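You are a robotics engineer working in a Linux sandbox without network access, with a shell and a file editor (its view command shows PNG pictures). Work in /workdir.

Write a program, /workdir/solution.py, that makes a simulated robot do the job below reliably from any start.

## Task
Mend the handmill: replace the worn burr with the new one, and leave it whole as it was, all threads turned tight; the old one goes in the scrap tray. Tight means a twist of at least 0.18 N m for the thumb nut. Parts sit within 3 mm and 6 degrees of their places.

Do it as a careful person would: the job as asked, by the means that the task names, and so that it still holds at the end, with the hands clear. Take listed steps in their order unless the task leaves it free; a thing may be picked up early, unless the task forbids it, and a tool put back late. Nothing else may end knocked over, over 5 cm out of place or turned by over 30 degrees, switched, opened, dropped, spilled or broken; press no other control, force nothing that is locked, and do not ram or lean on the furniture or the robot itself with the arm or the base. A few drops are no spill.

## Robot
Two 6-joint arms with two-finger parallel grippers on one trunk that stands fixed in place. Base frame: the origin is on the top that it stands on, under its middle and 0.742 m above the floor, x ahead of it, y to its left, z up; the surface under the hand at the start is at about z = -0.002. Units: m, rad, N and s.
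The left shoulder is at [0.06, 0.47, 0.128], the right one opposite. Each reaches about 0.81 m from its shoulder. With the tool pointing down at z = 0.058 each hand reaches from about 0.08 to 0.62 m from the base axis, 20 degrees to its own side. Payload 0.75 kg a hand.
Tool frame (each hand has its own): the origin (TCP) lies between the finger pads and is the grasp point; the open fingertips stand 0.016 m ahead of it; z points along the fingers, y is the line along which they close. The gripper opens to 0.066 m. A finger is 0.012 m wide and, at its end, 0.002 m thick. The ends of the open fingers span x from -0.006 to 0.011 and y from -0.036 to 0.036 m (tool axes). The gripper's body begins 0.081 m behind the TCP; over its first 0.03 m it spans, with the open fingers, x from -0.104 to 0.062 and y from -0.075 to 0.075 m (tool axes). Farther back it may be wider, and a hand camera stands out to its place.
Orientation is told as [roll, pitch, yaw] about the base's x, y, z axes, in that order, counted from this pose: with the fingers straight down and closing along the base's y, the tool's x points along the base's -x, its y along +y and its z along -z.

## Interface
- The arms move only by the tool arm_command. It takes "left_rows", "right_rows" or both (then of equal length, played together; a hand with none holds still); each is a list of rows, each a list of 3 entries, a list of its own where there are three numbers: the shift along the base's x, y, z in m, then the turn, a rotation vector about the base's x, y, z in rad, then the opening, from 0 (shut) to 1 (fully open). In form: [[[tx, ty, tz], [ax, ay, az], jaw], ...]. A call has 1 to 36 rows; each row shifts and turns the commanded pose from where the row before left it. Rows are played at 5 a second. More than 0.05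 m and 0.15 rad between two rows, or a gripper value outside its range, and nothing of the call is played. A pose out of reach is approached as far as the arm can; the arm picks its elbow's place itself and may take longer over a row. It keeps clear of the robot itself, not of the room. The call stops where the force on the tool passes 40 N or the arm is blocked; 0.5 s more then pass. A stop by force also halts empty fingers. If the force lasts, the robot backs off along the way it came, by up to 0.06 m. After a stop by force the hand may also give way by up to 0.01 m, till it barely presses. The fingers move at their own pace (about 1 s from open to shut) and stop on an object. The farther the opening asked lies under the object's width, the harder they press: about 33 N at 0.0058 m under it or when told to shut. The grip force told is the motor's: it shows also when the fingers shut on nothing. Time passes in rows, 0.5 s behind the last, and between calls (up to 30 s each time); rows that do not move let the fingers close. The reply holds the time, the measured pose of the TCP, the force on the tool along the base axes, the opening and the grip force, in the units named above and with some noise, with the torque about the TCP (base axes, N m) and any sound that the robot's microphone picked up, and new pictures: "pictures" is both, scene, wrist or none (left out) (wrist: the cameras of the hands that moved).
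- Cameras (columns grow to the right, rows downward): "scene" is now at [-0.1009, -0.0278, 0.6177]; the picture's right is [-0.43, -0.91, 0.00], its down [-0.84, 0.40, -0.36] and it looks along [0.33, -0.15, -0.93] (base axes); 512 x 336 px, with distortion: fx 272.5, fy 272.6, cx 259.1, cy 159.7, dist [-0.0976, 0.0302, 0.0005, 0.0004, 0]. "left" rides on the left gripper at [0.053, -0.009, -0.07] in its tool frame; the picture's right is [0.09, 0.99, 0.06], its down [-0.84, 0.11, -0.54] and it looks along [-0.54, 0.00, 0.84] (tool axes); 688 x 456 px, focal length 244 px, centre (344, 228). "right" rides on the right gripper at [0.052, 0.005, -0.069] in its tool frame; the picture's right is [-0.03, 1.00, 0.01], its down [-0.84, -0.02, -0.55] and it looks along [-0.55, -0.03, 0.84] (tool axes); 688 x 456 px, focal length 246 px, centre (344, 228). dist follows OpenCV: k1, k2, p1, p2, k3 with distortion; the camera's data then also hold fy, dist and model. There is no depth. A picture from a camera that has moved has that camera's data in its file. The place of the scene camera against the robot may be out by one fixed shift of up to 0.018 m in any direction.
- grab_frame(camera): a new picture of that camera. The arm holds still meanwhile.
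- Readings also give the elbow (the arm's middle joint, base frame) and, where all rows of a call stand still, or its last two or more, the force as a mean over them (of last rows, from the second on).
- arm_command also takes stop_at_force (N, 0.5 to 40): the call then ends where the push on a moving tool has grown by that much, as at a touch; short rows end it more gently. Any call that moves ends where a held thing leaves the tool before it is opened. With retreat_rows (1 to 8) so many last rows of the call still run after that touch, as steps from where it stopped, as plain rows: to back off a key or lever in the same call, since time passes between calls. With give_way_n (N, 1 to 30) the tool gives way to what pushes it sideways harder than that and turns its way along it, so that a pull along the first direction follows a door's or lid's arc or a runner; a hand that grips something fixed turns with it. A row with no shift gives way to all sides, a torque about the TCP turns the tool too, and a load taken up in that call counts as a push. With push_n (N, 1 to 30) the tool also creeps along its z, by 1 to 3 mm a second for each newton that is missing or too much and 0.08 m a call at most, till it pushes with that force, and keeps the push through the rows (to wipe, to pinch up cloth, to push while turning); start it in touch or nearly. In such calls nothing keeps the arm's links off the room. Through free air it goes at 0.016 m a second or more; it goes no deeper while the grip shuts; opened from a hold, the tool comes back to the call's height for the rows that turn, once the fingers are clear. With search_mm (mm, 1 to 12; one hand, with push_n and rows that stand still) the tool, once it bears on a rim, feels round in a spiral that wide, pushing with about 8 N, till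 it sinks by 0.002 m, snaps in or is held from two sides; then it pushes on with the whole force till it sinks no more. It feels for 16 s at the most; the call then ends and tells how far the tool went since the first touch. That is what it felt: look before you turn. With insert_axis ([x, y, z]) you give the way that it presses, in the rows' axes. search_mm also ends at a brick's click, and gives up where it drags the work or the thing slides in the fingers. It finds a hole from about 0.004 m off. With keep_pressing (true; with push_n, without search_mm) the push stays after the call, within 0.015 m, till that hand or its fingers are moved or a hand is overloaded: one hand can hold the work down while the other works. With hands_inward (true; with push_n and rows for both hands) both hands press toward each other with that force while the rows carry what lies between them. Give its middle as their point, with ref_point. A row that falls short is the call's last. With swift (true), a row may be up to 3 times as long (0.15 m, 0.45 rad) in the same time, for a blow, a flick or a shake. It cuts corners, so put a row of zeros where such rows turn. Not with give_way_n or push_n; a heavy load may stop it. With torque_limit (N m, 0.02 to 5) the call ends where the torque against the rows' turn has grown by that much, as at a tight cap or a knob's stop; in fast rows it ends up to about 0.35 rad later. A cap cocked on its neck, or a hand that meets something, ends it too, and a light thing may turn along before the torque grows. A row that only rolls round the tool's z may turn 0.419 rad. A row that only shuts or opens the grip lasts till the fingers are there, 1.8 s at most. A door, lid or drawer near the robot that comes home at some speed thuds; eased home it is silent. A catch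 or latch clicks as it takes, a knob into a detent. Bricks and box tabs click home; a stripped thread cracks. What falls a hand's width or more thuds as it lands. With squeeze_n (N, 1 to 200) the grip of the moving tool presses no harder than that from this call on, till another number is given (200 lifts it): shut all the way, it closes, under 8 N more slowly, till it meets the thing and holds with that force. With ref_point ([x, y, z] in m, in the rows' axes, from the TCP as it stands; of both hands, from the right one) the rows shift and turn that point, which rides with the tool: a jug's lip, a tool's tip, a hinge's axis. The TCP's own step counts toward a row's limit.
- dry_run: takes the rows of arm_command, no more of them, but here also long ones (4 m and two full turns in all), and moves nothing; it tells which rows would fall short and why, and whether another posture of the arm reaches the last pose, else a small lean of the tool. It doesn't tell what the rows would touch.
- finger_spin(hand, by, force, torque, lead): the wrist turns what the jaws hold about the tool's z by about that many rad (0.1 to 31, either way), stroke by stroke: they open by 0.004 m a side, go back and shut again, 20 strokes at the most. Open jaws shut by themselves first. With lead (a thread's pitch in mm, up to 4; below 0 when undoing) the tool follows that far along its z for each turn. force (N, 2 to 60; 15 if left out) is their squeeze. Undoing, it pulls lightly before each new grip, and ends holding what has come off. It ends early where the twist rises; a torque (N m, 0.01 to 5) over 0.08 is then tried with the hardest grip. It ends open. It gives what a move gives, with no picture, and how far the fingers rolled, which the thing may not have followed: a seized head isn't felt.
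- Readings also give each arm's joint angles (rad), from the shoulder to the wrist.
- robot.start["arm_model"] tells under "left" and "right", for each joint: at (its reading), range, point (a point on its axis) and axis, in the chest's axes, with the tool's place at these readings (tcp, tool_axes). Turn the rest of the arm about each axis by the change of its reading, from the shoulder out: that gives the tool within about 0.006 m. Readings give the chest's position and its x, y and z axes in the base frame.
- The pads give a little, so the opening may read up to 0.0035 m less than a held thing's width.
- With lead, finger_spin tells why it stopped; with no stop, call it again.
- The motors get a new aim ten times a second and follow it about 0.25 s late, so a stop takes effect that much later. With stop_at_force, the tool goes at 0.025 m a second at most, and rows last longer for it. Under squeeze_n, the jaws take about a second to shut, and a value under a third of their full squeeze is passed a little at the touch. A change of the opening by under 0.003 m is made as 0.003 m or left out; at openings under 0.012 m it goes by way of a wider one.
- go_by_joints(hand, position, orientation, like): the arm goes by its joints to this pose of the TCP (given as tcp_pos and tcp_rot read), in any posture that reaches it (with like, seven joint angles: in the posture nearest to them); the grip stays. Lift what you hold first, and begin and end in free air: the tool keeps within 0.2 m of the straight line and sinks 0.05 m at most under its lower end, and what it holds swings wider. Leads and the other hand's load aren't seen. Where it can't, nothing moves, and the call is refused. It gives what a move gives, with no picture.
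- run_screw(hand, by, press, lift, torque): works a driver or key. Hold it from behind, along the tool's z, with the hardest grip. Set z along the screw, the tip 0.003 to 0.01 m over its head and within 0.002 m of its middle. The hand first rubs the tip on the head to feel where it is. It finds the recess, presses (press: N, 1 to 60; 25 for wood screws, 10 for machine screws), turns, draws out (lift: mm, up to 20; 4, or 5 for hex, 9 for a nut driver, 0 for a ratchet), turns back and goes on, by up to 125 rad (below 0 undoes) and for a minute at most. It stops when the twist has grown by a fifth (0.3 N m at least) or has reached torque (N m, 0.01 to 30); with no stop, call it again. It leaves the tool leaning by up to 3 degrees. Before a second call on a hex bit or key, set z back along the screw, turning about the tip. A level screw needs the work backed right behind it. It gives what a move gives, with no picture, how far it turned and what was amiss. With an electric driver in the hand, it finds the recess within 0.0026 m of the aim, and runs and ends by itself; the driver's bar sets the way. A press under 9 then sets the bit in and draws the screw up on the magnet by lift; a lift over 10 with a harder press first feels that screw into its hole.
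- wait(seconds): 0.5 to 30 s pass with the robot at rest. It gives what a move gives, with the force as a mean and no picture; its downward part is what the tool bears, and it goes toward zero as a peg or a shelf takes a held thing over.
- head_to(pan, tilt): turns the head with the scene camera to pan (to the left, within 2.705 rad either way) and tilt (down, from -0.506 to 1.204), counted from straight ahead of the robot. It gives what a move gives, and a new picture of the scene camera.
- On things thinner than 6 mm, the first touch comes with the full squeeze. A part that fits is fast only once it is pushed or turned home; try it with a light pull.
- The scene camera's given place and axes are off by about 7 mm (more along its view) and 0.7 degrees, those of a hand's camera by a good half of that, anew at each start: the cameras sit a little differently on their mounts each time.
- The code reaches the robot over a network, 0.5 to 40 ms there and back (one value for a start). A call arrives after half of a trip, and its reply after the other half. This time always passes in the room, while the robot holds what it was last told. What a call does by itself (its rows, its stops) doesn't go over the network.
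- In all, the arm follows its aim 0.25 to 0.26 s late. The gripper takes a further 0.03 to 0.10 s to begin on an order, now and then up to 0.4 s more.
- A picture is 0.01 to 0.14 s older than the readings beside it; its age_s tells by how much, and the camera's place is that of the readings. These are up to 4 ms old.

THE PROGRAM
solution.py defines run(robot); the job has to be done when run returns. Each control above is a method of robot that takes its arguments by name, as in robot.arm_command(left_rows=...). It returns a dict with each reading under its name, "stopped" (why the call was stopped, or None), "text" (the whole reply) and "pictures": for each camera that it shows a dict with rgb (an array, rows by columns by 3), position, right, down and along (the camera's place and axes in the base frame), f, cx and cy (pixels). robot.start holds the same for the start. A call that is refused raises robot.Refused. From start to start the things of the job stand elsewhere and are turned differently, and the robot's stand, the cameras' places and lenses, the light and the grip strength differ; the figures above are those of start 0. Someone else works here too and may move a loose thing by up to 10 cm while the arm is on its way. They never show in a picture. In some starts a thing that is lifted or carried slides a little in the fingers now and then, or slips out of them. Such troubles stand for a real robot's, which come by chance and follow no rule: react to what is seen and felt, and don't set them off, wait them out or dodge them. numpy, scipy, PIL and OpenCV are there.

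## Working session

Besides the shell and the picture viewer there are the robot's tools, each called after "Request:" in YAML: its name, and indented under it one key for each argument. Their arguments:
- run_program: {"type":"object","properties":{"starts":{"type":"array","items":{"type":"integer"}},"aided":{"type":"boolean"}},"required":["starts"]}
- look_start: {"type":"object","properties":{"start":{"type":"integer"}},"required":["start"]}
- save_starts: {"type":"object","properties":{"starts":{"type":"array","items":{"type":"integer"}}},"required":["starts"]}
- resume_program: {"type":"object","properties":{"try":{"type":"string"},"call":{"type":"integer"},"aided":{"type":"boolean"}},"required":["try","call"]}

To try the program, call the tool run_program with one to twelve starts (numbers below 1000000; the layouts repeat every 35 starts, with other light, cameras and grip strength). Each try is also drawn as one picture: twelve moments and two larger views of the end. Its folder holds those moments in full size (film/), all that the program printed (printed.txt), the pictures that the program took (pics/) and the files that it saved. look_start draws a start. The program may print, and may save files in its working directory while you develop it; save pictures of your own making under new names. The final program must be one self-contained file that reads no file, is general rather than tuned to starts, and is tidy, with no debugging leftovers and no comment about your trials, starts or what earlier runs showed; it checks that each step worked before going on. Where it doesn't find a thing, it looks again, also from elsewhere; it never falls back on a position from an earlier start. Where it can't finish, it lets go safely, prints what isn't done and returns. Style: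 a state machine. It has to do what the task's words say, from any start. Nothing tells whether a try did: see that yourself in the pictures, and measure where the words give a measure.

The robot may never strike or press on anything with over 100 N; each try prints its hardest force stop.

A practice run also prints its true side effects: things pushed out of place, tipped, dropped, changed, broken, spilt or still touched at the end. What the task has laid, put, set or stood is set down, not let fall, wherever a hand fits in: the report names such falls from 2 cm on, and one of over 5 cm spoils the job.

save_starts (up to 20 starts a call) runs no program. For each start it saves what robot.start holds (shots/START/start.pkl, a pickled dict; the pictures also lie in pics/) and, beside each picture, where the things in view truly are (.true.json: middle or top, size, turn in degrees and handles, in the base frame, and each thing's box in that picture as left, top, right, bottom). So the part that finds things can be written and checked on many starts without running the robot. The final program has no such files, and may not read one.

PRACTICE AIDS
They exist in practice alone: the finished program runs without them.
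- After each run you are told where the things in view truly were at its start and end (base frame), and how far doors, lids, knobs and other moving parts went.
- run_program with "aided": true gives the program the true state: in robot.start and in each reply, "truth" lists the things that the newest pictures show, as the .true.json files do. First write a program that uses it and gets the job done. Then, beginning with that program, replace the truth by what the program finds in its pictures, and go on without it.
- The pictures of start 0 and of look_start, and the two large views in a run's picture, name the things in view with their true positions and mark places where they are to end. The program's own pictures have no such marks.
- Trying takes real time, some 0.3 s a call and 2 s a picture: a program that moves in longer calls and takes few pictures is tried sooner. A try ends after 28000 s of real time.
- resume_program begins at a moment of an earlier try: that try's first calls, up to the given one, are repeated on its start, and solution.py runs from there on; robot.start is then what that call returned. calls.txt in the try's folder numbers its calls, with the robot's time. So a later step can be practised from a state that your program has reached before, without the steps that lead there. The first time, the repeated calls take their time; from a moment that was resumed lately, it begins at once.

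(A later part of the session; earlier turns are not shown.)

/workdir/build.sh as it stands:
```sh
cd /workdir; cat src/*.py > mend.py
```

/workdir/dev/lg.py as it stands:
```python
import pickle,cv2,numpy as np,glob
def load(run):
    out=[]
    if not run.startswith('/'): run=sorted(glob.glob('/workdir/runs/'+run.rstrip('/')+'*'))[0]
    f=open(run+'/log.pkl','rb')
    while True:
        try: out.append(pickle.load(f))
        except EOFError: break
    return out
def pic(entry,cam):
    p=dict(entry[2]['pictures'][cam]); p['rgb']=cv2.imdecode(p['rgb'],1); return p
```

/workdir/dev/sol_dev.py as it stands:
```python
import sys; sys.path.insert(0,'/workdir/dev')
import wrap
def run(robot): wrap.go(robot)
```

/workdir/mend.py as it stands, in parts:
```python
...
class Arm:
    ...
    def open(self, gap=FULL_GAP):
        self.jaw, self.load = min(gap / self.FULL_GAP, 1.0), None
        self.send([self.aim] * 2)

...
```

```bash
cd /workdir && cat dev/wrap.py; cat solution.py; cat runs/063_start798/printed.txt; tail -40 runs/063_start798/calls.txt | cut -c1-200; ls runs/063_start798
```

```text
"""dev wrapper: logs calls, prints traces, saves checkpoints"""
import sys; sys.path.insert(0,'/workdir/dev'); sys.path.insert(0,'/workdir')
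import mend, pickle, time, os, shutil, copy
from mend import *
from base import Log, truth, extra
np.set_printoptions(precision=1,suppress=True,linewidth=190)
TN={'thumb nut':'thumb','crank':'crank','hopper':'brass','runner':'runner','worn burr':'worn','new burr':'new'}
class G: drops=None; way=0; n=0; pic=None; f=None; job=None; views=None; first=None
def say(*a): print(G.n,*a,file=G.f,flush=True)
def sp(p): return f"{p[:3,3]*1e3} r{np.degrees(Rotation.from_matrix(p[:3,:3]).as_euler('xyz'))}"
def patch(cls,name):
    def deco(fn):
        old=getattr(cls,name); setattr(cls,name,lambda s,*a,**k: fn(old,s,*a,**k))
    return deco
@patch(Link,'call')
def _(old,s,name,**k):
    G.n+=1; drop=None
    if name=='arm_command' and G.job and G.drops and G.job.goal:
        arm=G.job.arm; key=arm.side+'_rows'; tag=(G.job.part.name,G.job.goal==ON_MILL)
        if not arm.load: G.way=0
        elif tag in G.drops and key in k:
            aim=arm.aim; left=2
            for i,row in enumerate(k[key]):
                G.way+=norm(row[0]); aim=moved(aim,np.r_[row[1],row[0]])
                if G.way>G.drops[tag]:
                    row[2]=min(1.,(arm.gap()+.012)/.066); drop=key; left-=1
                    if not left: k[key]=k[key][:i+1]; break
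            if drop: say('   DROP',tag,G.drops.pop(tag)); print('(test drop)',tag)
    r=old(s,name,**k)
    if drop:
        G.n+=1; d=offset(arm.reading(),aim); r=dict(old(s,name,**{drop:[[d[3:].tolist(),d[:3].tolist(),row[2]]]})); r['stopped']='the held thing left the tool'
    if r.get('pictures'): G.pic=r
    x=[l for l in extra(r) if 'stops so far' not in l] if name=='arm_command' else 0
    if x: say('   !',x)
    return r
def keep(view,body,fit,tag):
    if G.views and fit.pose is not None: pickle.dump((G.n,tag,fit.quality,view.project(apply(fit.pose,view.outline(body,fit.pose)[0]))),G.views); G.views.flush()
@patch(View,'fit')
def _(old,s,body,*a,**k):
    G.fit=old(s,body,*a,**k); G.body=body; return G.fit
def anchor(b):
    t=G.first; return b.calibration.mill[:3,3]-[*t['centre'][:2],t['foot_top_z'][0]-69.5*b.unit] if t else None
@patch(Bench,'sight_mill')
def _(old,s,arm,view,near):
    p=inverse(s.calibration.mill)@arm.pose(); vp=view.pose; ok=old(s,arm,view,near); q=inverse(s.calibration.mill)@arm.pose()
    v2=copy.copy(view); v2.pose=vp; keep(v2,G.body,G.fit,'mill')
    raw=inverse(G.fit.pose)@vp@inverse(arm.camera) if G.fit.pose is not None else p
    say(f'   mill {arm.side[0]} q{G.fit.quality:.2f} raw',offset(raw,p)*1e3,'took',offset(q,p)*1e3,f'unit {s.unit*1e3:.3f} yaw {np.degrees(heading(s.calibration.mill)):.1f}',s.calibration.mill[:3,3]*1e3); return ok
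@patch(Bench,'measure')
def _(old,s,part,view,*a,**k):
    p=s.pose(part); ok=old(s,part,view,*a,**k); q=s.pose(part); keep(view,G.body,G.fit,part.name); t=truth(G.pic,TN[part.name]); e=''
    if t and G.first: e=f"ERR {(apply(q,np.array([40*(part.name=='crank'),0,part.bulk[-1][2]/2])*s.unit)-anchor(s)-t['centre'])*1e3} yaw {np.degrees(wrap(heading(q)-np.radians(t['yaw']),6.283/part.ways)):.0f} tilt {np.degrees(lean(q)):.0f}/{t['tilt']}"
    say(f'   {part.name} {part.place} q{G.fit.quality:.2f} d',offset(q,p)*1e3,sp(part.pose),e); return ok
@patch(Bench,'candidates')
def _(old,s,part,view,*a):
    r=old(s,part,view,*a); say('   cand',part.name,[(round(float(f.quality),2),f.pose[:3,3]*1e3,round(np.degrees(lean(f.pose)))) for f in r[:2]],(t:=truth(G.pic,TN[part.name])) and (t['centre'],t['tilt']))
    for f in r[:1]: keep(view,s.body(part),f,'cand')
    return r
@patch(Bench,'find_lodged')
def _(old,s,part,views):
    f=old(s,part,views)
    if f.pose is not None: say('   lodged',round(float(f.quality),2),s.middle(part,f.pose)*1e3,round(np.degrees(lean(f.pose))),(t:=truth(G.pic,TN[part.name])) and (t['centre'],t['tilt']))
    return f
@patch(Job,'see_load')
def _(old,s):
    g=s.grip
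    try: old(s)
    finally: say('   slide',s.part.name,offset(s.part.pose@g@shift(*FINGERTIPS),shift(*FINGERTIPS))*1e3)
@patch(TableMap,'tray')
def _(old,s,*a):
    r=old(s,*a); say('   tray',r is not None and sp(r)); return r
@patch(Bench,'turned_over')
def _(old,s,*a): r=old(s,*a); say('   turned over',r is not None,round(G.fit.quality,2)); return r
@patch(Pilot,'face_table')
def _(old,s,x,y): say('   face',s.arm.side,round(x,3),round(y,3)); old(s,x,y)
@patch(Arm,'shut')
def _(old,s): old(s); say('   shut',s.gap(),s.tells('grasp_force'))
@patch(Arm,'settle')
def _(old,s,goal,*a,**k):
    n=G.n; old(s,goal,*a,**k); say('   settle',G.n-n,offset(s.pose(),goal)*1e3)
@patch(Arm,'glide')
def _(old,s,goal,*a,**k):
    old(s,goal,*a,**k)
    if k.get('learn') is False: say('   push',offset(s.pose(),goal)*1e3,'F',s.tells('ft_force'),f'h {G.job.height():.1f}')
@patch(Arm,'screw')
def _(old,s,*a,**k):
    r=old(s,*a,**k); say(f'   screw {r} q6 {s.joints()[5]:.3f} twist {s.twist():.2f} gap {s.gap()}',(inverse(s.pose())@G.job.bench.on_spindle(183))[:3,3]*1e3,s.tells('ft_force')); return r
STATES='survey choose seek approach take unscrew lift park scrap mount align ease start_thread screw_down tighten slacken release check inspect recover give_up finish'.split()
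def state(name):
    old=getattr(Job,name)
    def new(s):
        say(name.upper(),s.part.name,f'clock {s.bench.link.readings["clock"]} cpu {time.process_time():.0f} wall {time.time()-G.t0:.0f}')
        link=s.bench.link; r,rd=link.robot,link.readings; link.robot=None; link.readings={k:v for k,v in rd.items() if k!='pictures'}
        pickle.dump((G.n,name,s,G.first),G.ck); G.ck.flush(); link.robot,link.readings=r,rd
        return old(s)
    setattr(Job,name,new)
for n in STATES:
    if hasattr(Job,n): state(n)
def checkpoints(run):
    import glob; f=open(sorted(glob.glob('/workdir/runs/'+run.rstrip('/')+'*'))[0]+'/ck.pkl','rb')
    while True:
        try: yield pickle.load(f)
        except EOFError: return
def go(robot,resume=None,log=True,drops=None,most=6):
    G.drops=drops
    G.f=open('trace.txt','w'); G.ck=open('ck.pkl','wb'); G.views=open('views.pkl','wb'); G.t0=time.time()
    if log: robot=Log(robot)
    if resume:
        n,name,job,G.first=[c for c in checkpoints(resume[0]) if c[0]==resume[1]][-1]; G.job=job
        job.bench.link.robot=robot; job.bench.link.readings={**job.bench.link.readings,**robot.start}; first=getattr(job,resume[2] if len(resume)>2 else name)
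        for p,q in zip(job.bench.parts,make_parts()):
            p.hold=next((g for g,h in zip(q.holds,p.holds) if h is p.hold),p.hold)
            for k,v in vars(q).items():
                if k not in('landmark','place','pose','side','tipped','missed','hold'): setattr(p,k,v)
        for pl in job.pilots.values(): pl.shunned=getattr(pl,'shunned',[])
        for p in job.bench.parts:
            if getattr(p,'fell',0) and not p.missed: p.missed=(np.zeros(3),)
        keepsurvey=Job.survey
        def once(s): Job.survey=keepsurvey; return first
        Job.survey=once
    else:
        G.first=truth(robot.start,'brass'); G.job=job=Job(robot)
    job.run(); say('END',f'cpu {time.process_time():.0f} wall {time.time()-G.t0:.0f}')
def run(robot):
    def show(r): print(*[r['right_'+k] for k in ('finger_gap','grasp_force','ft_force','tcp_pos','tcp_rot')])
    show(robot.start)
    robot.grab_frame(camera='right')
    for i in range(2):
        r=robot.arm_command(right_rows=[[[0,0,0],[0,0,0],0.0]]*2); show(r)
    robot.grab_frame(camera='right')
    robot.grab_frame(camera='scene')
Trouble: there is no way to grip the crank.
Trouble: there is no way to grip the crank.
Trouble: there is no way to grip the crank.
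Trouble: there is no way to grip the crank.
Trouble: there is no way to grip the crank.
Trouble: there is no way to grip the crank.
Trouble: there is no way to grip the crank.
Trouble: there is no way to grip the crank.
Trouble: there is no way to grip the crank.
Not done: putting the crank on the table; it is on the mill.
Not done: putting the hopper on the table; it is on the mill.
Not done: putting the runner on the table; it is on the mill.
Not done: putting the worn burr in the scrap tray; it is on the mill.
Not done: putting the new burr on the mill; it is on the table.
Not done: putting the runner on the mill; it is on the mill.
Not done: putting the hopper on the mill; it is on the mill.
Not done: putting the crank on the mill; it is on the mill.
Not done: putting the thumb nut on the mill; it is on the table.
155 325.2 s arm_command
156 326.2 s arm_command
157 327.1 s arm_command
158 327.1 s grab_frame
159 328.6 s head_to
160 332.9 s arm_command
161 340.6 s arm_command
162 344.1 s arm_command
163 347.7 s arm_command
164 347.7 s grab_frame
165 349.6 s arm_command
166 351.0 s arm_command
167 351.9 s arm_command
168 352.8 s arm_command
169 353.8 s arm_command
170 354.7 s arm_command
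171 355.6 s arm_command
172 356.7 s arm_command
173 358.7 s arm_command
174 358.7 s grab_frame
175 360.8 s arm_command
176 364.1 s arm_command
177 365.2 s arm_command
178 365.3 s grab_frame
179 367.9 s arm_command
180 369.8 s arm_command
181 370.7 s arm_command
182 372.6 s arm_command
183 373.6 s arm_command
184 375.5 s arm_command
185 376.4 s arm_command
186 378.4 s arm_command
187 379.3 s arm_command
188 381.0 s arm_command
189 382.0 s arm_command
190 383.7 s arm_command
191 384.6 s arm_command
192 385.5 s arm_command
193 386.5 s arm_command
194 390.2 s arm_command
calls.txt
film
film.png
pics
printed.txt
solution.py
```

```bash
cd /workdir && sh build.sh && cp mend.py /tmp/mend_065.py && cp dev/sol_dev.py solution.py && awk 'length>120' mend.py | wc -l; cat runs/063_start803/printed.txt
```

```text
0
Trouble: the hopper slipped out of the fingers.
Trouble: the hopper is not to be seen.
Trouble: the hopper is not to be seen.
Trouble: the hopper is not to be seen.
Trouble: the hopper is not to be seen.
Trouble: the hopper is not to be seen.
The thumb nut took a twist of 0.33 N m.
The handmill is mended.
```

Request:
run_program:
  starts: [798,793,803]
  aided: true

```text
start 798: the program ran to its end; ended at 1107 s after 611 calls; force stops 0; side effects: none; picture: runs/069_start798/film.png
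truly, at the start (base frame, m): new burr middle [-0.003, -0.319, 0.006], turned 125.0 degrees; runner with its shaft middle [0.127, 0.067, 0.14], turned -94.0 degrees; brass hopper middle [0.127, 0.067, 0.119], turned -94.0 degrees; crank middle [0.123, 0.024, 0.198], turned -94.0 degrees; thumb nut middle [0.127, 0.067, 0.195], turned -94.0 degrees; scrap tray top [0.186, -0.096, 0.003], turned 177.0 degrees; sealed herb jar middle [0.417, -0.481, 0.075], turned -113.0 degrees; leaflet middle [0.358, 0.31, 0.141], turned -99.0 degrees; sealed herb jar middle [0.431, -0.324, 0.075], turned -67.0 degrees; sealed herb jar middle [0.465, -0.196, 0.075], turned -105.0 degrees; sealed herb jar middle [0.665, -0.428, 0.075], turned 87.0 degrees
truly, at the end (base frame, m): runner with its shaft middle [0.127, 0.067, 0.14], turned -93.0 degrees; brass hopper middle [0.128, 0.066, 0.119], turned -95.0 degrees; crank middle [0.124, 0.025, 0.197], turned -94.0 degrees; thumb nut middle [0.127, 0.067, 0.195], turned -10.0 degrees; worn burr middle [0.187, -0.093, 0.01], turned -105.0 degrees; scrap tray top [0.186, -0.096, 0.003], turned 177.0 degrees; leaflet middle [0.358, 0.31, 0.141], turned -99.0 degrees; sealed herb jar middle [0.431, -0.324, 0.075], turned -67.0 degrees; sealed herb jar middle [0.417, -0.481, 0.075], turned -113.0 degrees; sealed herb jar middle [0.465, -0.196, 0.075], turned -105.0 degrees
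The thumb nut took a twist of 0.35 N m.
The handmill is mended.

start 793: the program ran to its end; ended at 998 s after 546 calls; force stops 0; side effects: none; picture: runs/069_start793/film.png
truly, at the start (base frame, m): new burr middle [0.161, -0.077, 0.003], turned 115.0 degrees; runner with its shaft middle [0.154, 0.065, 0.128], turned -96.0 degrees; brass hopper middle [0.154, 0.065, 0.108], turned -96.0 degrees; crank middle [0.149, 0.024, 0.178], turned -96.0 degrees; thumb nut middle [0.154, 0.065, 0.18], turned 22.0 degrees; scrap tray top [0.105, -0.28, 0.001], turned 98.0 degrees; sealed herb jar middle [0.483, -0.2, 0.067], turned -138.0 degrees; leaflet middle [0.464, 0.227, 0.123], turned -88.0 degrees; sealed herb jar middle [0.474, -0.315, 0.067], turned -74.0 degrees; sealed herb jar middle [0.431, -0.425, 0.067], turned -99.0 degrees; scrap tray middle [0.105, -0.28, 0.007], turned 98.0 degrees
truly, at the end (base frame, m): runner with its shaft middle [0.153, 0.065, 0.128], turned -95.0 degrees; brass hopper middle [0.154, 0.064, 0.108], turned -97.0 degrees; crank middle [0.149, 0.026, 0.18], turned -96.0 degrees; thumb nut middle [0.154, 0.065, 0.178], turned 96.0 degrees; worn burr middle [0.108, -0.282, 0.007], turned 15.0 degrees; scrap tray top [0.105, -0.28, 0.001], turned 98.0 degrees; sealed herb jar middle [0.431, -0.425, 0.067], turned -99.0 degrees; scrap tray middle [0.105, -0.28, 0.007], turned 98.0 degrees; leaflet middle [0.464, 0.227, 0.123], turned -88.0 degrees; sealed herb jar middle [0.474, -0.315, 0.067], turned -74.0 degrees; sealed herb jar middle [0.483, -0.2, 0.067], turned -138.0 degrees
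Trouble: the new burr slipped out of the fingers.
The thumb nut took a twist of 0.34 N m.
The handmill is mended.

start 803: the program ran to its end; ended at 926 s after 522 calls; force stops 0; side effects: none; picture: runs/069_start803/film.png
truly, at the start (base frame, m): new burr middle [0.222, -0.186, 0.006], turned 136.0 degrees; runner with its shaft middle [0.151, 0.06, 0.133], turned -91.0 degrees; brass hopper middle [0.151, 0.06, 0.113], turned -91.0 degrees; crank middle [0.15, 0.019, 0.186], turned -91.0 degrees; thumb nut middle [0.151, 0.06, 0.185], turned 62.0 degrees; scrap tray top [0.085, -0.206, 0.003], turned -82.0 degrees; sealed herb jar middle [0.506, -0.437, 0.077], turned -75.0 degrees; sealed herb jar middle [0.475, -0.315, 0.077], turned -90.0 degrees; leaflet middle [0.469, 0.29, 0.132], turned -89.0 degrees; sealed herb jar middle [0.486, -0.194, 0.077], turned -124.0 degrees
truly, at the end (base frame, m): runner with its shaft middle [0.15, 0.061, 0.133], turned -89.0 degrees; brass hopper middle [0.151, 0.059, 0.113], turned -91.0 degrees; crank middle [0.15, 0.02, 0.187], turned -90.0 degrees; thumb nut middle [0.151, 0.06, 0.185], turned -44.0 degrees; worn burr middle [0.088, -0.207, 0.01], turned 176.0 degrees; scrap tray top [0.085, -0.206, 0.003], turned -82.0 degrees; leaflet middle [0.469, 0.29, 0.132], turned -89.0 degrees; sealed herb jar middle [0.475, -0.315, 0.077], turned -90.0 degrees; sealed herb jar middle [0.506, -0.437, 0.077], turned -75.0 degrees; scrap tray middle [0.085, -0.206, 0.01], turned -82.0 degrees; sealed herb jar middle [0.486, -0.194, 0.077], turned -124.0 degrees
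Trouble: the runner slipped out of the fingers.
The thumb nut took a twist of 0.32 N m.
The handmill is mended.
```

```bash
cd /workdir; ls runs | tail -12; grep -E "^[0-9]+ [A-Z_]+ " runs/069_start798/trace.txt | cut -c1-60 | sed -n 1,30p; grep "crank on the mill" runs/069_start798/trace.txt | head -5 | cut -c1-200
```

```text
063_start796
063_start797
063_start798
063_start799
063_start800
063_start801
063_start802
063_start803
064_start793
069_start793
069_start798
069_start803
0 SURVEY new burr clock 0.0 cpu 1 wall 1
36 CHOOSE new burr clock 111.4 cpu 44 wall 111
38 APPROACH thumb nut clock 122.5 cpu 44 wall 117
42 TAKE thumb nut clock 130.6 cpu 45 wall 123
45 UNSCREW thumb nut clock 133.5 cpu 46 wall 125
147 LIFT thumb nut clock 316.6 cpu 49 wall 341
151 PARK thumb nut clock 319.8 cpu 50 wall 346
166 RELEASE thumb nut clock 349.7 cpu 53 wall 379
169 CHECK thumb nut clock 353.7 cpu 53 wall 381
170 CHOOSE thumb nut clock 353.7 cpu 54 wall 382
170 SEEK crank clock 353.7 cpu 54 wall 382
174 APPROACH crank clock 359.9 cpu 55 wall 388
177 TAKE crank clock 365.2 cpu 57 wall 393
183 LIFT crank clock 373.8 cpu 58 wall 400
186 PARK crank clock 377.3 cpu 58 wall 406
198 RELEASE crank clock 401.2 cpu 61 wall 429
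201 CHECK crank clock 405.3 cpu 61 wall 432
202 CHOOSE crank clock 405.3 cpu 61 wall 433
202 APPROACH hopper clock 405.3 cpu 61 wall 433
208 TAKE hopper clock 421.0 cpu 63 wall 442
213 LIFT hopper clock 427.3 cpu 63 wall 447
217 PARK hopper clock 435.1 cpu 64 wall 456
230 RELEASE hopper clock 455.8 cpu 65 wall 477
233 CHECK hopper clock 459.8 cpu 65 wall 480
234 CHOOSE hopper clock 459.8 cpu 66 wall 481
235 APPROACH runner clock 463.7 cpu 66 wall 483
239 TAKE runner clock 473.0 cpu 67 wall 490
245 LIFT runner clock 480.9 cpu 67 wall 496
249 PARK runner clock 488.1 cpu 68 wall 506
259 RELEASE runner clock 513.0 cpu 75 wall 538
177    crank on the mill q0.80 d [ 6.7 -3.2  3.3 -0.3  1.   1. ] [-1.  -0.3  1.3] r[  0.3   6.3 -13.4] ERR [0.9 0.5 0.2] yaw 1 tilt 6/7
181    crank on the mill q0.77 d [ 3.8 -0.5 -2.1  0.1  0.3  0.1] [-1.3 -0.3  1.4] r[  0.3   6.5 -13.5] ERR [0.9 0.8 0.1] yaw 0 tilt 7/7
466    crank on the mill q0.75 d [-16.7   6.5   0.8   0.1   1.1  -0.6] [-1.5  0.1  1.3] r[-0.1  6.2  1.8] ERR [0.7 1.  0.1] yaw 1 tilt 6/6
```

```bash
cd /workdir && ls runs/063_start803/pics | grep png | tr '\n' ' '; cat dev/off.py; cat /tmp/q8.py
```

```text
000_left.png 000_right.png 000_scene.png 001_scene.png 007_left.png 010_left.png 013_left.png 016_left.png 019_left.png 024_right.png 027_right.png 030_right.png 035_right.png 040_right.png 043_scene.png 044_scene.png 047_right.png 055_left.png 059_left.png 082_left.png 113_left.png 122_left.png 123_scene.png 129_left.png 141_left.png 146_left.png 149_left.png 154_left.png 162_left.png 163_scene.png 167_left.png 179_left.png 185_left.png 188_left.png 194_left.png 195_scene.png 199_left.png 212_left.png 218_right.png 222_right.png 229_right.png 230_scene.png 233_right.png 245_right.png 250_right.png 254_right.png 262_right.png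 266_right.png 270_right.png 282_right.png 285_right.png 290_right.png 293_right.png 299_right.png 308_right.png 316_right.png 331_right.png 336_right.png 339_right.png 346_right.png 356_right.png 362_right.png 370_right.png 376_left.png 379_left.png 384_left.png 391_left.png 393_scene.png 395_left.png 397_left.png 400_left.png 402_scene.png 404_left.png 406_left.png 409_left.png 411_left.png 413_left.png 417_left.png 422_right.png 426_left.png 428_left.png 432_right.png 434_right.png 440_left.png 442_scene.png 444_left.png 446_left.png 448_left.png 451_scene.png 453_left.png 455_left.png 457_left.png 460_left.png 462_left.png 465_left.png 471_right.png 474_left.png 476_left.png 480_right.png 482_right.png 487_left.png 490_scene.png 492_left.png 496_left.png 498_left.png 500_scene.png 502_left.png 504_left.png 506_left.png 508_left.png 512_left.png 517_right.png 520_left.png 523_left.png 526_right.png 528_right.png 533_left.png 536_scene.png 538_left.png 540_left.png 542_left.png 544_scene.png 546_left.png 548_left.png 550_left.png 552_left.png 555_left.png 561_right.png 564_left.png 566_left.png 569_right.png 572_right.png 577_left.png 579_scene.png 581_left.png 585_left.png 589_right.png 591_scene.png 593_left.png 595_left.png 597_left.png 599_left.png 602_left.png 607_right.png 610_left.png 612_left.png 615_right.png 617_right.png 623_left.png 625_scene.png 627_left.png 631_left.png 633_left.png 635_scene.png 637_left.png 639_left.png 641_left.png 643_left.png 646_left.png 651_right.png 655_left.png 657_left.png 662_left.png 665_left.png 671_left.png 677_left.png 685_left.png 695_left.png 703_left.png 708_left.png 712_left.png 720_left.png 725_left.png 731_left.png 740_left.png 745_left.png 750_left.png 753_left.png 758_left.png 763_left.png 778_left.png 804_left.png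 836_left.png 849_left.png 853_left.png """offline: at(run,call) -> job with that call's readings, view"""
import sys; sys.path.insert(0,'/workdir/dev'); sys.path.insert(0,'/workdir')
from lg import *; from base import truth
import mend; from mend import *
from functools import cache
np.set_printoptions(precision=1,suppress=True,linewidth=190)
load=cache(load)
@cache
def cks(run):
    f=open(sorted(glob.glob('/workdir/runs/'+run.rstrip('/')+'*'))[0]+'/ck.pkl','rb'); out=[]
    while True:
        try: out.append(pickle.load(f))
        except EOFError: return out
def at(run,call,after=True):
    import copy
    L=load(run); c=([c for c in cks(run) if c[0]>=call]+cks(run)[-1:])[0] if after else [c for c in cks(run) if c[0]<call][-1]
    job=copy.deepcopy(c[2]); b=job.bench; j=call
    for p,q in zip(b.parts,make_parts()):
        p.hold=next((g for g,h in zip(q.holds,getattr(p,'holds',())) if h is p.hold),p.hold or q.hold)
        for k,v in vars(q).items():
            if k not in('landmark','place','pose','side','tipped','missed','hold'): setattr(p,k,v)
    for pl in job.pilots.values(): pl.shunned=getattr(pl,'shunned',[])
    while 'left_tcp_pos' not in L[j][2]: j-=1
    b.link.readings=L[j][2]; view=None
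    if L[call][2].get('pictures'):
        side=list(L[call][2]['pictures'])[0]; P=pic(L[call],side)
        view=View(P,b.scene_error@camera_pose(P) if side=='scene' else b.arms[side].pose()@b.arms[side].camera)
    return job,b,view
import sys; sys.path.insert(0,'/workdir/dev')
from off import *
seen=pickle.load(open('/tmp/jobs.pkl','rb'))
Job.take_turn=lambda s,side=None: setattr(s.part,'side',side)
for lay in 1,2,19,28,3,13,20:
    job=seen[lay]; b=job.bench; p=b.crank; row=[]
    for yaw in [*range(-186,-150,6),*range(-126,-12,6)]:
        p.pose=turn(z=np.radians(yaw))
        try:
            job.choose_grip()
            if p.astray:
                t=b.pose(p)@job.grip; st=job.pilot.strain(t,b.columns(p),0.046,p.hold.opening)
                row.append(f'{yaw}:{p.side[0]}{job.grip[1,1]:+.0f}/{np.arcsin(-t[2,0]):.2f}/{st:.0f}')
        except Trouble: row.append(f'{yaw}:X')
    print(lay,*row)
```

View /workdir/runs/063_start803/film.png

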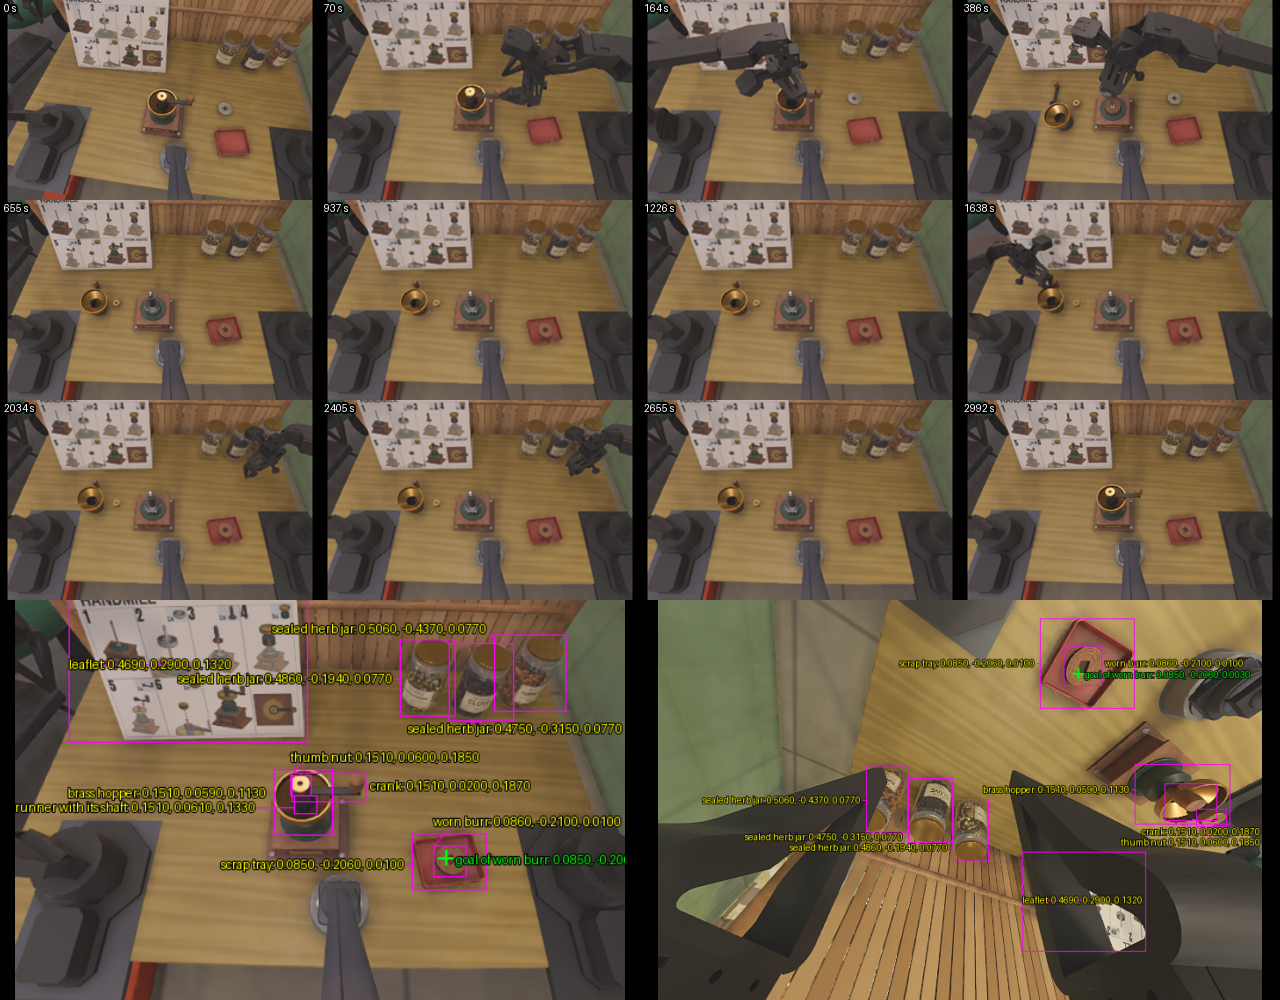

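```bash
cd /workdir && python3 -c "
from PIL import Image
n=['391_left','395_left','397_left','400_left','657_left','662_left']
im=Image.new('RGB',(688*2,456*3))
for i,k in enumerate(n): im.paste(Image.open(f'runs/063_start803/pics/{k}.png'),(688*(i%2),456*(i//2)))
im.save('/tmp/a.png')"; sed -n 280,338p src/e_bench.py; cat src/b_parts.py | sed -n 60,118p
```

```text
        return ranked(fits)[0]

    def find_on_table(self, part, view, middle):
        """The best fit of a part that rests in any way near a place on the table."""
        best = NO_FIT
        for half, rests in (0.12, part.rests[:1]), (0, part.rests[1:]), (0.06, part.rests[1:]):
            if best.quality < 0.68:
                best = ranked([best, *self.candidates(part, view, middle, (half, half), rests)])[0]
        return best

    def measure(self, part, view, reach=0.005):
        """Brings a part's pose up to date. True if the view shows it within that reach."""
        view.blockers = self.solids(part)
        near, shifts = self.pose(part), span(reach, max(0.00125, reach / 12))
        tilts = span(min(30 * reach, 0.75), 0.03)
        mounted = part.place == ON_MILL
        loose, threaded = mounted and part is self.crank, mounted and part is self.nut
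        if part.place == IN_HAND:
            tool = self.holder(part)
            pivot = tool @ shift(0.003, 0, 0.01) @ turn(y=np.arctan2(-tool[2, 0], -tool[2, 2]))
            spread = np.array([3, 12, 12, 0.6, 0.14, 0.6]) * reach
            poses = variations(near, pivot, span(0.12 * (reach > 0.005), 0.04), tilts, 0,
                               span(min(reach, 0.009), 0.00125), 0, np.arange(-0.005, reach, 0.00125))
        elif part.tipped:
            pivot, spread = shift(*self.middle(part)), [0.05] * 3 + [0.005, 0.005, 0.003]
            poses = variations(near, pivot, 0, 0, span(0.04, 0.04), shifts, shifts, shifts)
        else:
            pivot = near = upright(near)
            aside = 0.001 if threaded else 0.005
            spread = [0.015, 0.1 if loose else 0.015, 0.1, aside, aside, 0.003]
            poses = variations(near, pivot, 0, tilts if loose else 0, span(0.04, 0.04), shifts, shifts, shifts)
        fit = view.fit(self.body(part), near, pivot, spread, poses)
        there = fit.quality > (0.4 if threaded else 0.45) and not (mounted and self.sunk(part, fit.pose))
        if there:
            self.note(part, part.place, fit.pose)
        return there


# ---------------------------------------------------------------------------- planning

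FINGERTIPS = np.array([0.0035, 0, 0.0154])
Plan = namedtuple("Plan", "strain side hold grip")
Righting = namedtuple("Righting", "strain rest next_grips")


def hand_balls(gap=Arm.FULL_GAP):
    """The hand as balls: x, y, z in the tool's frame, and radius."""
    paired = np.array([[0.004, gap / 2, 0.008, 0.005], [0.002, gap / 2 + 0.011, -0.03, 0.014],
                       [0, 0.055, -0.09, 0.025]])
    return np.vstack([paired, paired * [1, -1, 1, 1], [0.058, 0, -0.085, 0.028], [-0.078, 0, -0.118, 0.028],
                      [0, 0, -0.14, 0.045], [0, 0, -0.2, 0.045]])


def clearances(tool, balls, columns):
    """How far each ball that rides on the tool is from the nearest of some upright columns."""
    middles = apply(tool, balls[:, :3])[:, None]
    x, y, radius, top = np.array(columns).T
    aside, above = np.hypot(middles[..., 0] - x, middles[..., 1] - y) - radius, middles[..., 2] - top
    distance = np.where(np.minimum(aside, above) > 0, np.hypot(aside, above), np.maximum(aside, above))
    seat: float               # height of its foot on the mill
    gates: tuple              # heights of its foot where it has to slip over something
    rests: tuple              # the turns about its x at which it can come to rest, rad
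    holds: tuple              # the usual way to grip it, then others for when it has strayed
    nooks: tuple = ()         # where on the mill it can lodge: radius and height of its middle, most slant
    landmark: bool = False    # it still sits exactly as the maker put it
    missed: tuple = ()        # the places where it has been dropped or looked for in vain
    tipped: float = 0.0       # the one of its rests in which it was seen last
    hold: Hold = None         # the one of its holds that is in use
    side: str = "right"       # the side of the hand that works on it now
    place: str = ON_MILL
    pose: np.ndarray = field(default_factory=frame)    # against its seat, the tool or the room

    def __post_init__(self):
        self.hold = self.holds[0]

    @property
    def astray(self):
        """It has to be set down anew before its usual hold will do."""
        return self.hold is not self.holds[0]


def make_parts():
    burr = dict(pieces=BURR, bulk=((0, 27, 12.4),), ways=4, seat=76.5, gates=(SPINDLE_TOP, 85), rests=(0, np.pi / 2),
                nooks=((33, 82, 0.3), (43, 78, 0.3), (53, 73, 0.3)),
                holds=(Hold(54.2, (3.5, 0, 5.8), [0.68]), Hold(54.2, (0, 0, 6.2), span(2.4, 0.2), beyond=5)))
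    return (Part("thumb nut", "left", NUT, bulk=((0, 14.4, 15.5),), ways=12,
                 seat=174.1, gates=(SPINDLE_TOP,), rests=(0, np.pi / 2, np.pi), nooks=((23, 143, 3),),
                 holds=(Hold(28.8, (-1.5, 0, 4.5), [0.0]),
                        Hold(28.8, (0, 0, 9.6), span(3.12, 0.12), circle(12), beyond=5.5, play=11))),
            Part("crank", "left", CRANK, bulk=((0, 14.5, 12.5), (40, 14.5, 5), (83, 12, 44.5)), ways=1,
                 seat=161.7, gates=(SPINDLE_TOP, 173), rests=(0, 1.4, -1.4),
                 holds=(Hold(13.4, (0, 0, -2), [0.2], circle(2), x=27),
                        Hold(23.4, (0, 0, 27), span(1.5, 0.15), circle(12), x=82.9, beyond=8),
                        Hold(29.0, (0, 0, 6.2), span(0.9, 0.15), circle(2), beyond=6))),
            Part("hopper", "left", HOPPER, bulk=((0, 45.4, HOPPER_TOP),), ways=12,
                 seat=69.5, gates=(SPINDLE_TOP, 98, 78), rests=(0, 1.42, np.pi), landmark=True,
                 holds=(Hold(3.0, (0, 44, 74), [0.35], circle(24)[1::2]),
                        Hold(4.0, (0, 44, 80), span(0.9, 0.15), beyond=7),
                        Hold(4.2, (0, 32.8, 6), [2.3, 2.45, -2.3, -2.45], beyond=10))),
            Part("runner", "right", RUNNER, bulk=((0, 27, 13), (0, 12, 84.1)), ways=4,
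                 seat=88.9, gates=(SPINDLE_TOP, 97), rests=(0, 1.82), landmark=True,
                 holds=(Hold(23.0, (4, 0, 44), [0.5]), Hold(23.0, (0, 0, 42), span(1.8, 0.15), beyond=9))),
            Part("worn burr", "right", landmark=True, **burr),
            Part("new burr", "right", place=LOST, **burr))


class Trouble(Exception):
    """A step did not work out."""


class Slipped(Trouble):
    """The part is no longer in the fingers."""


class Hindered(Trouble):
    """An arm cannot get where it is to go."""
```

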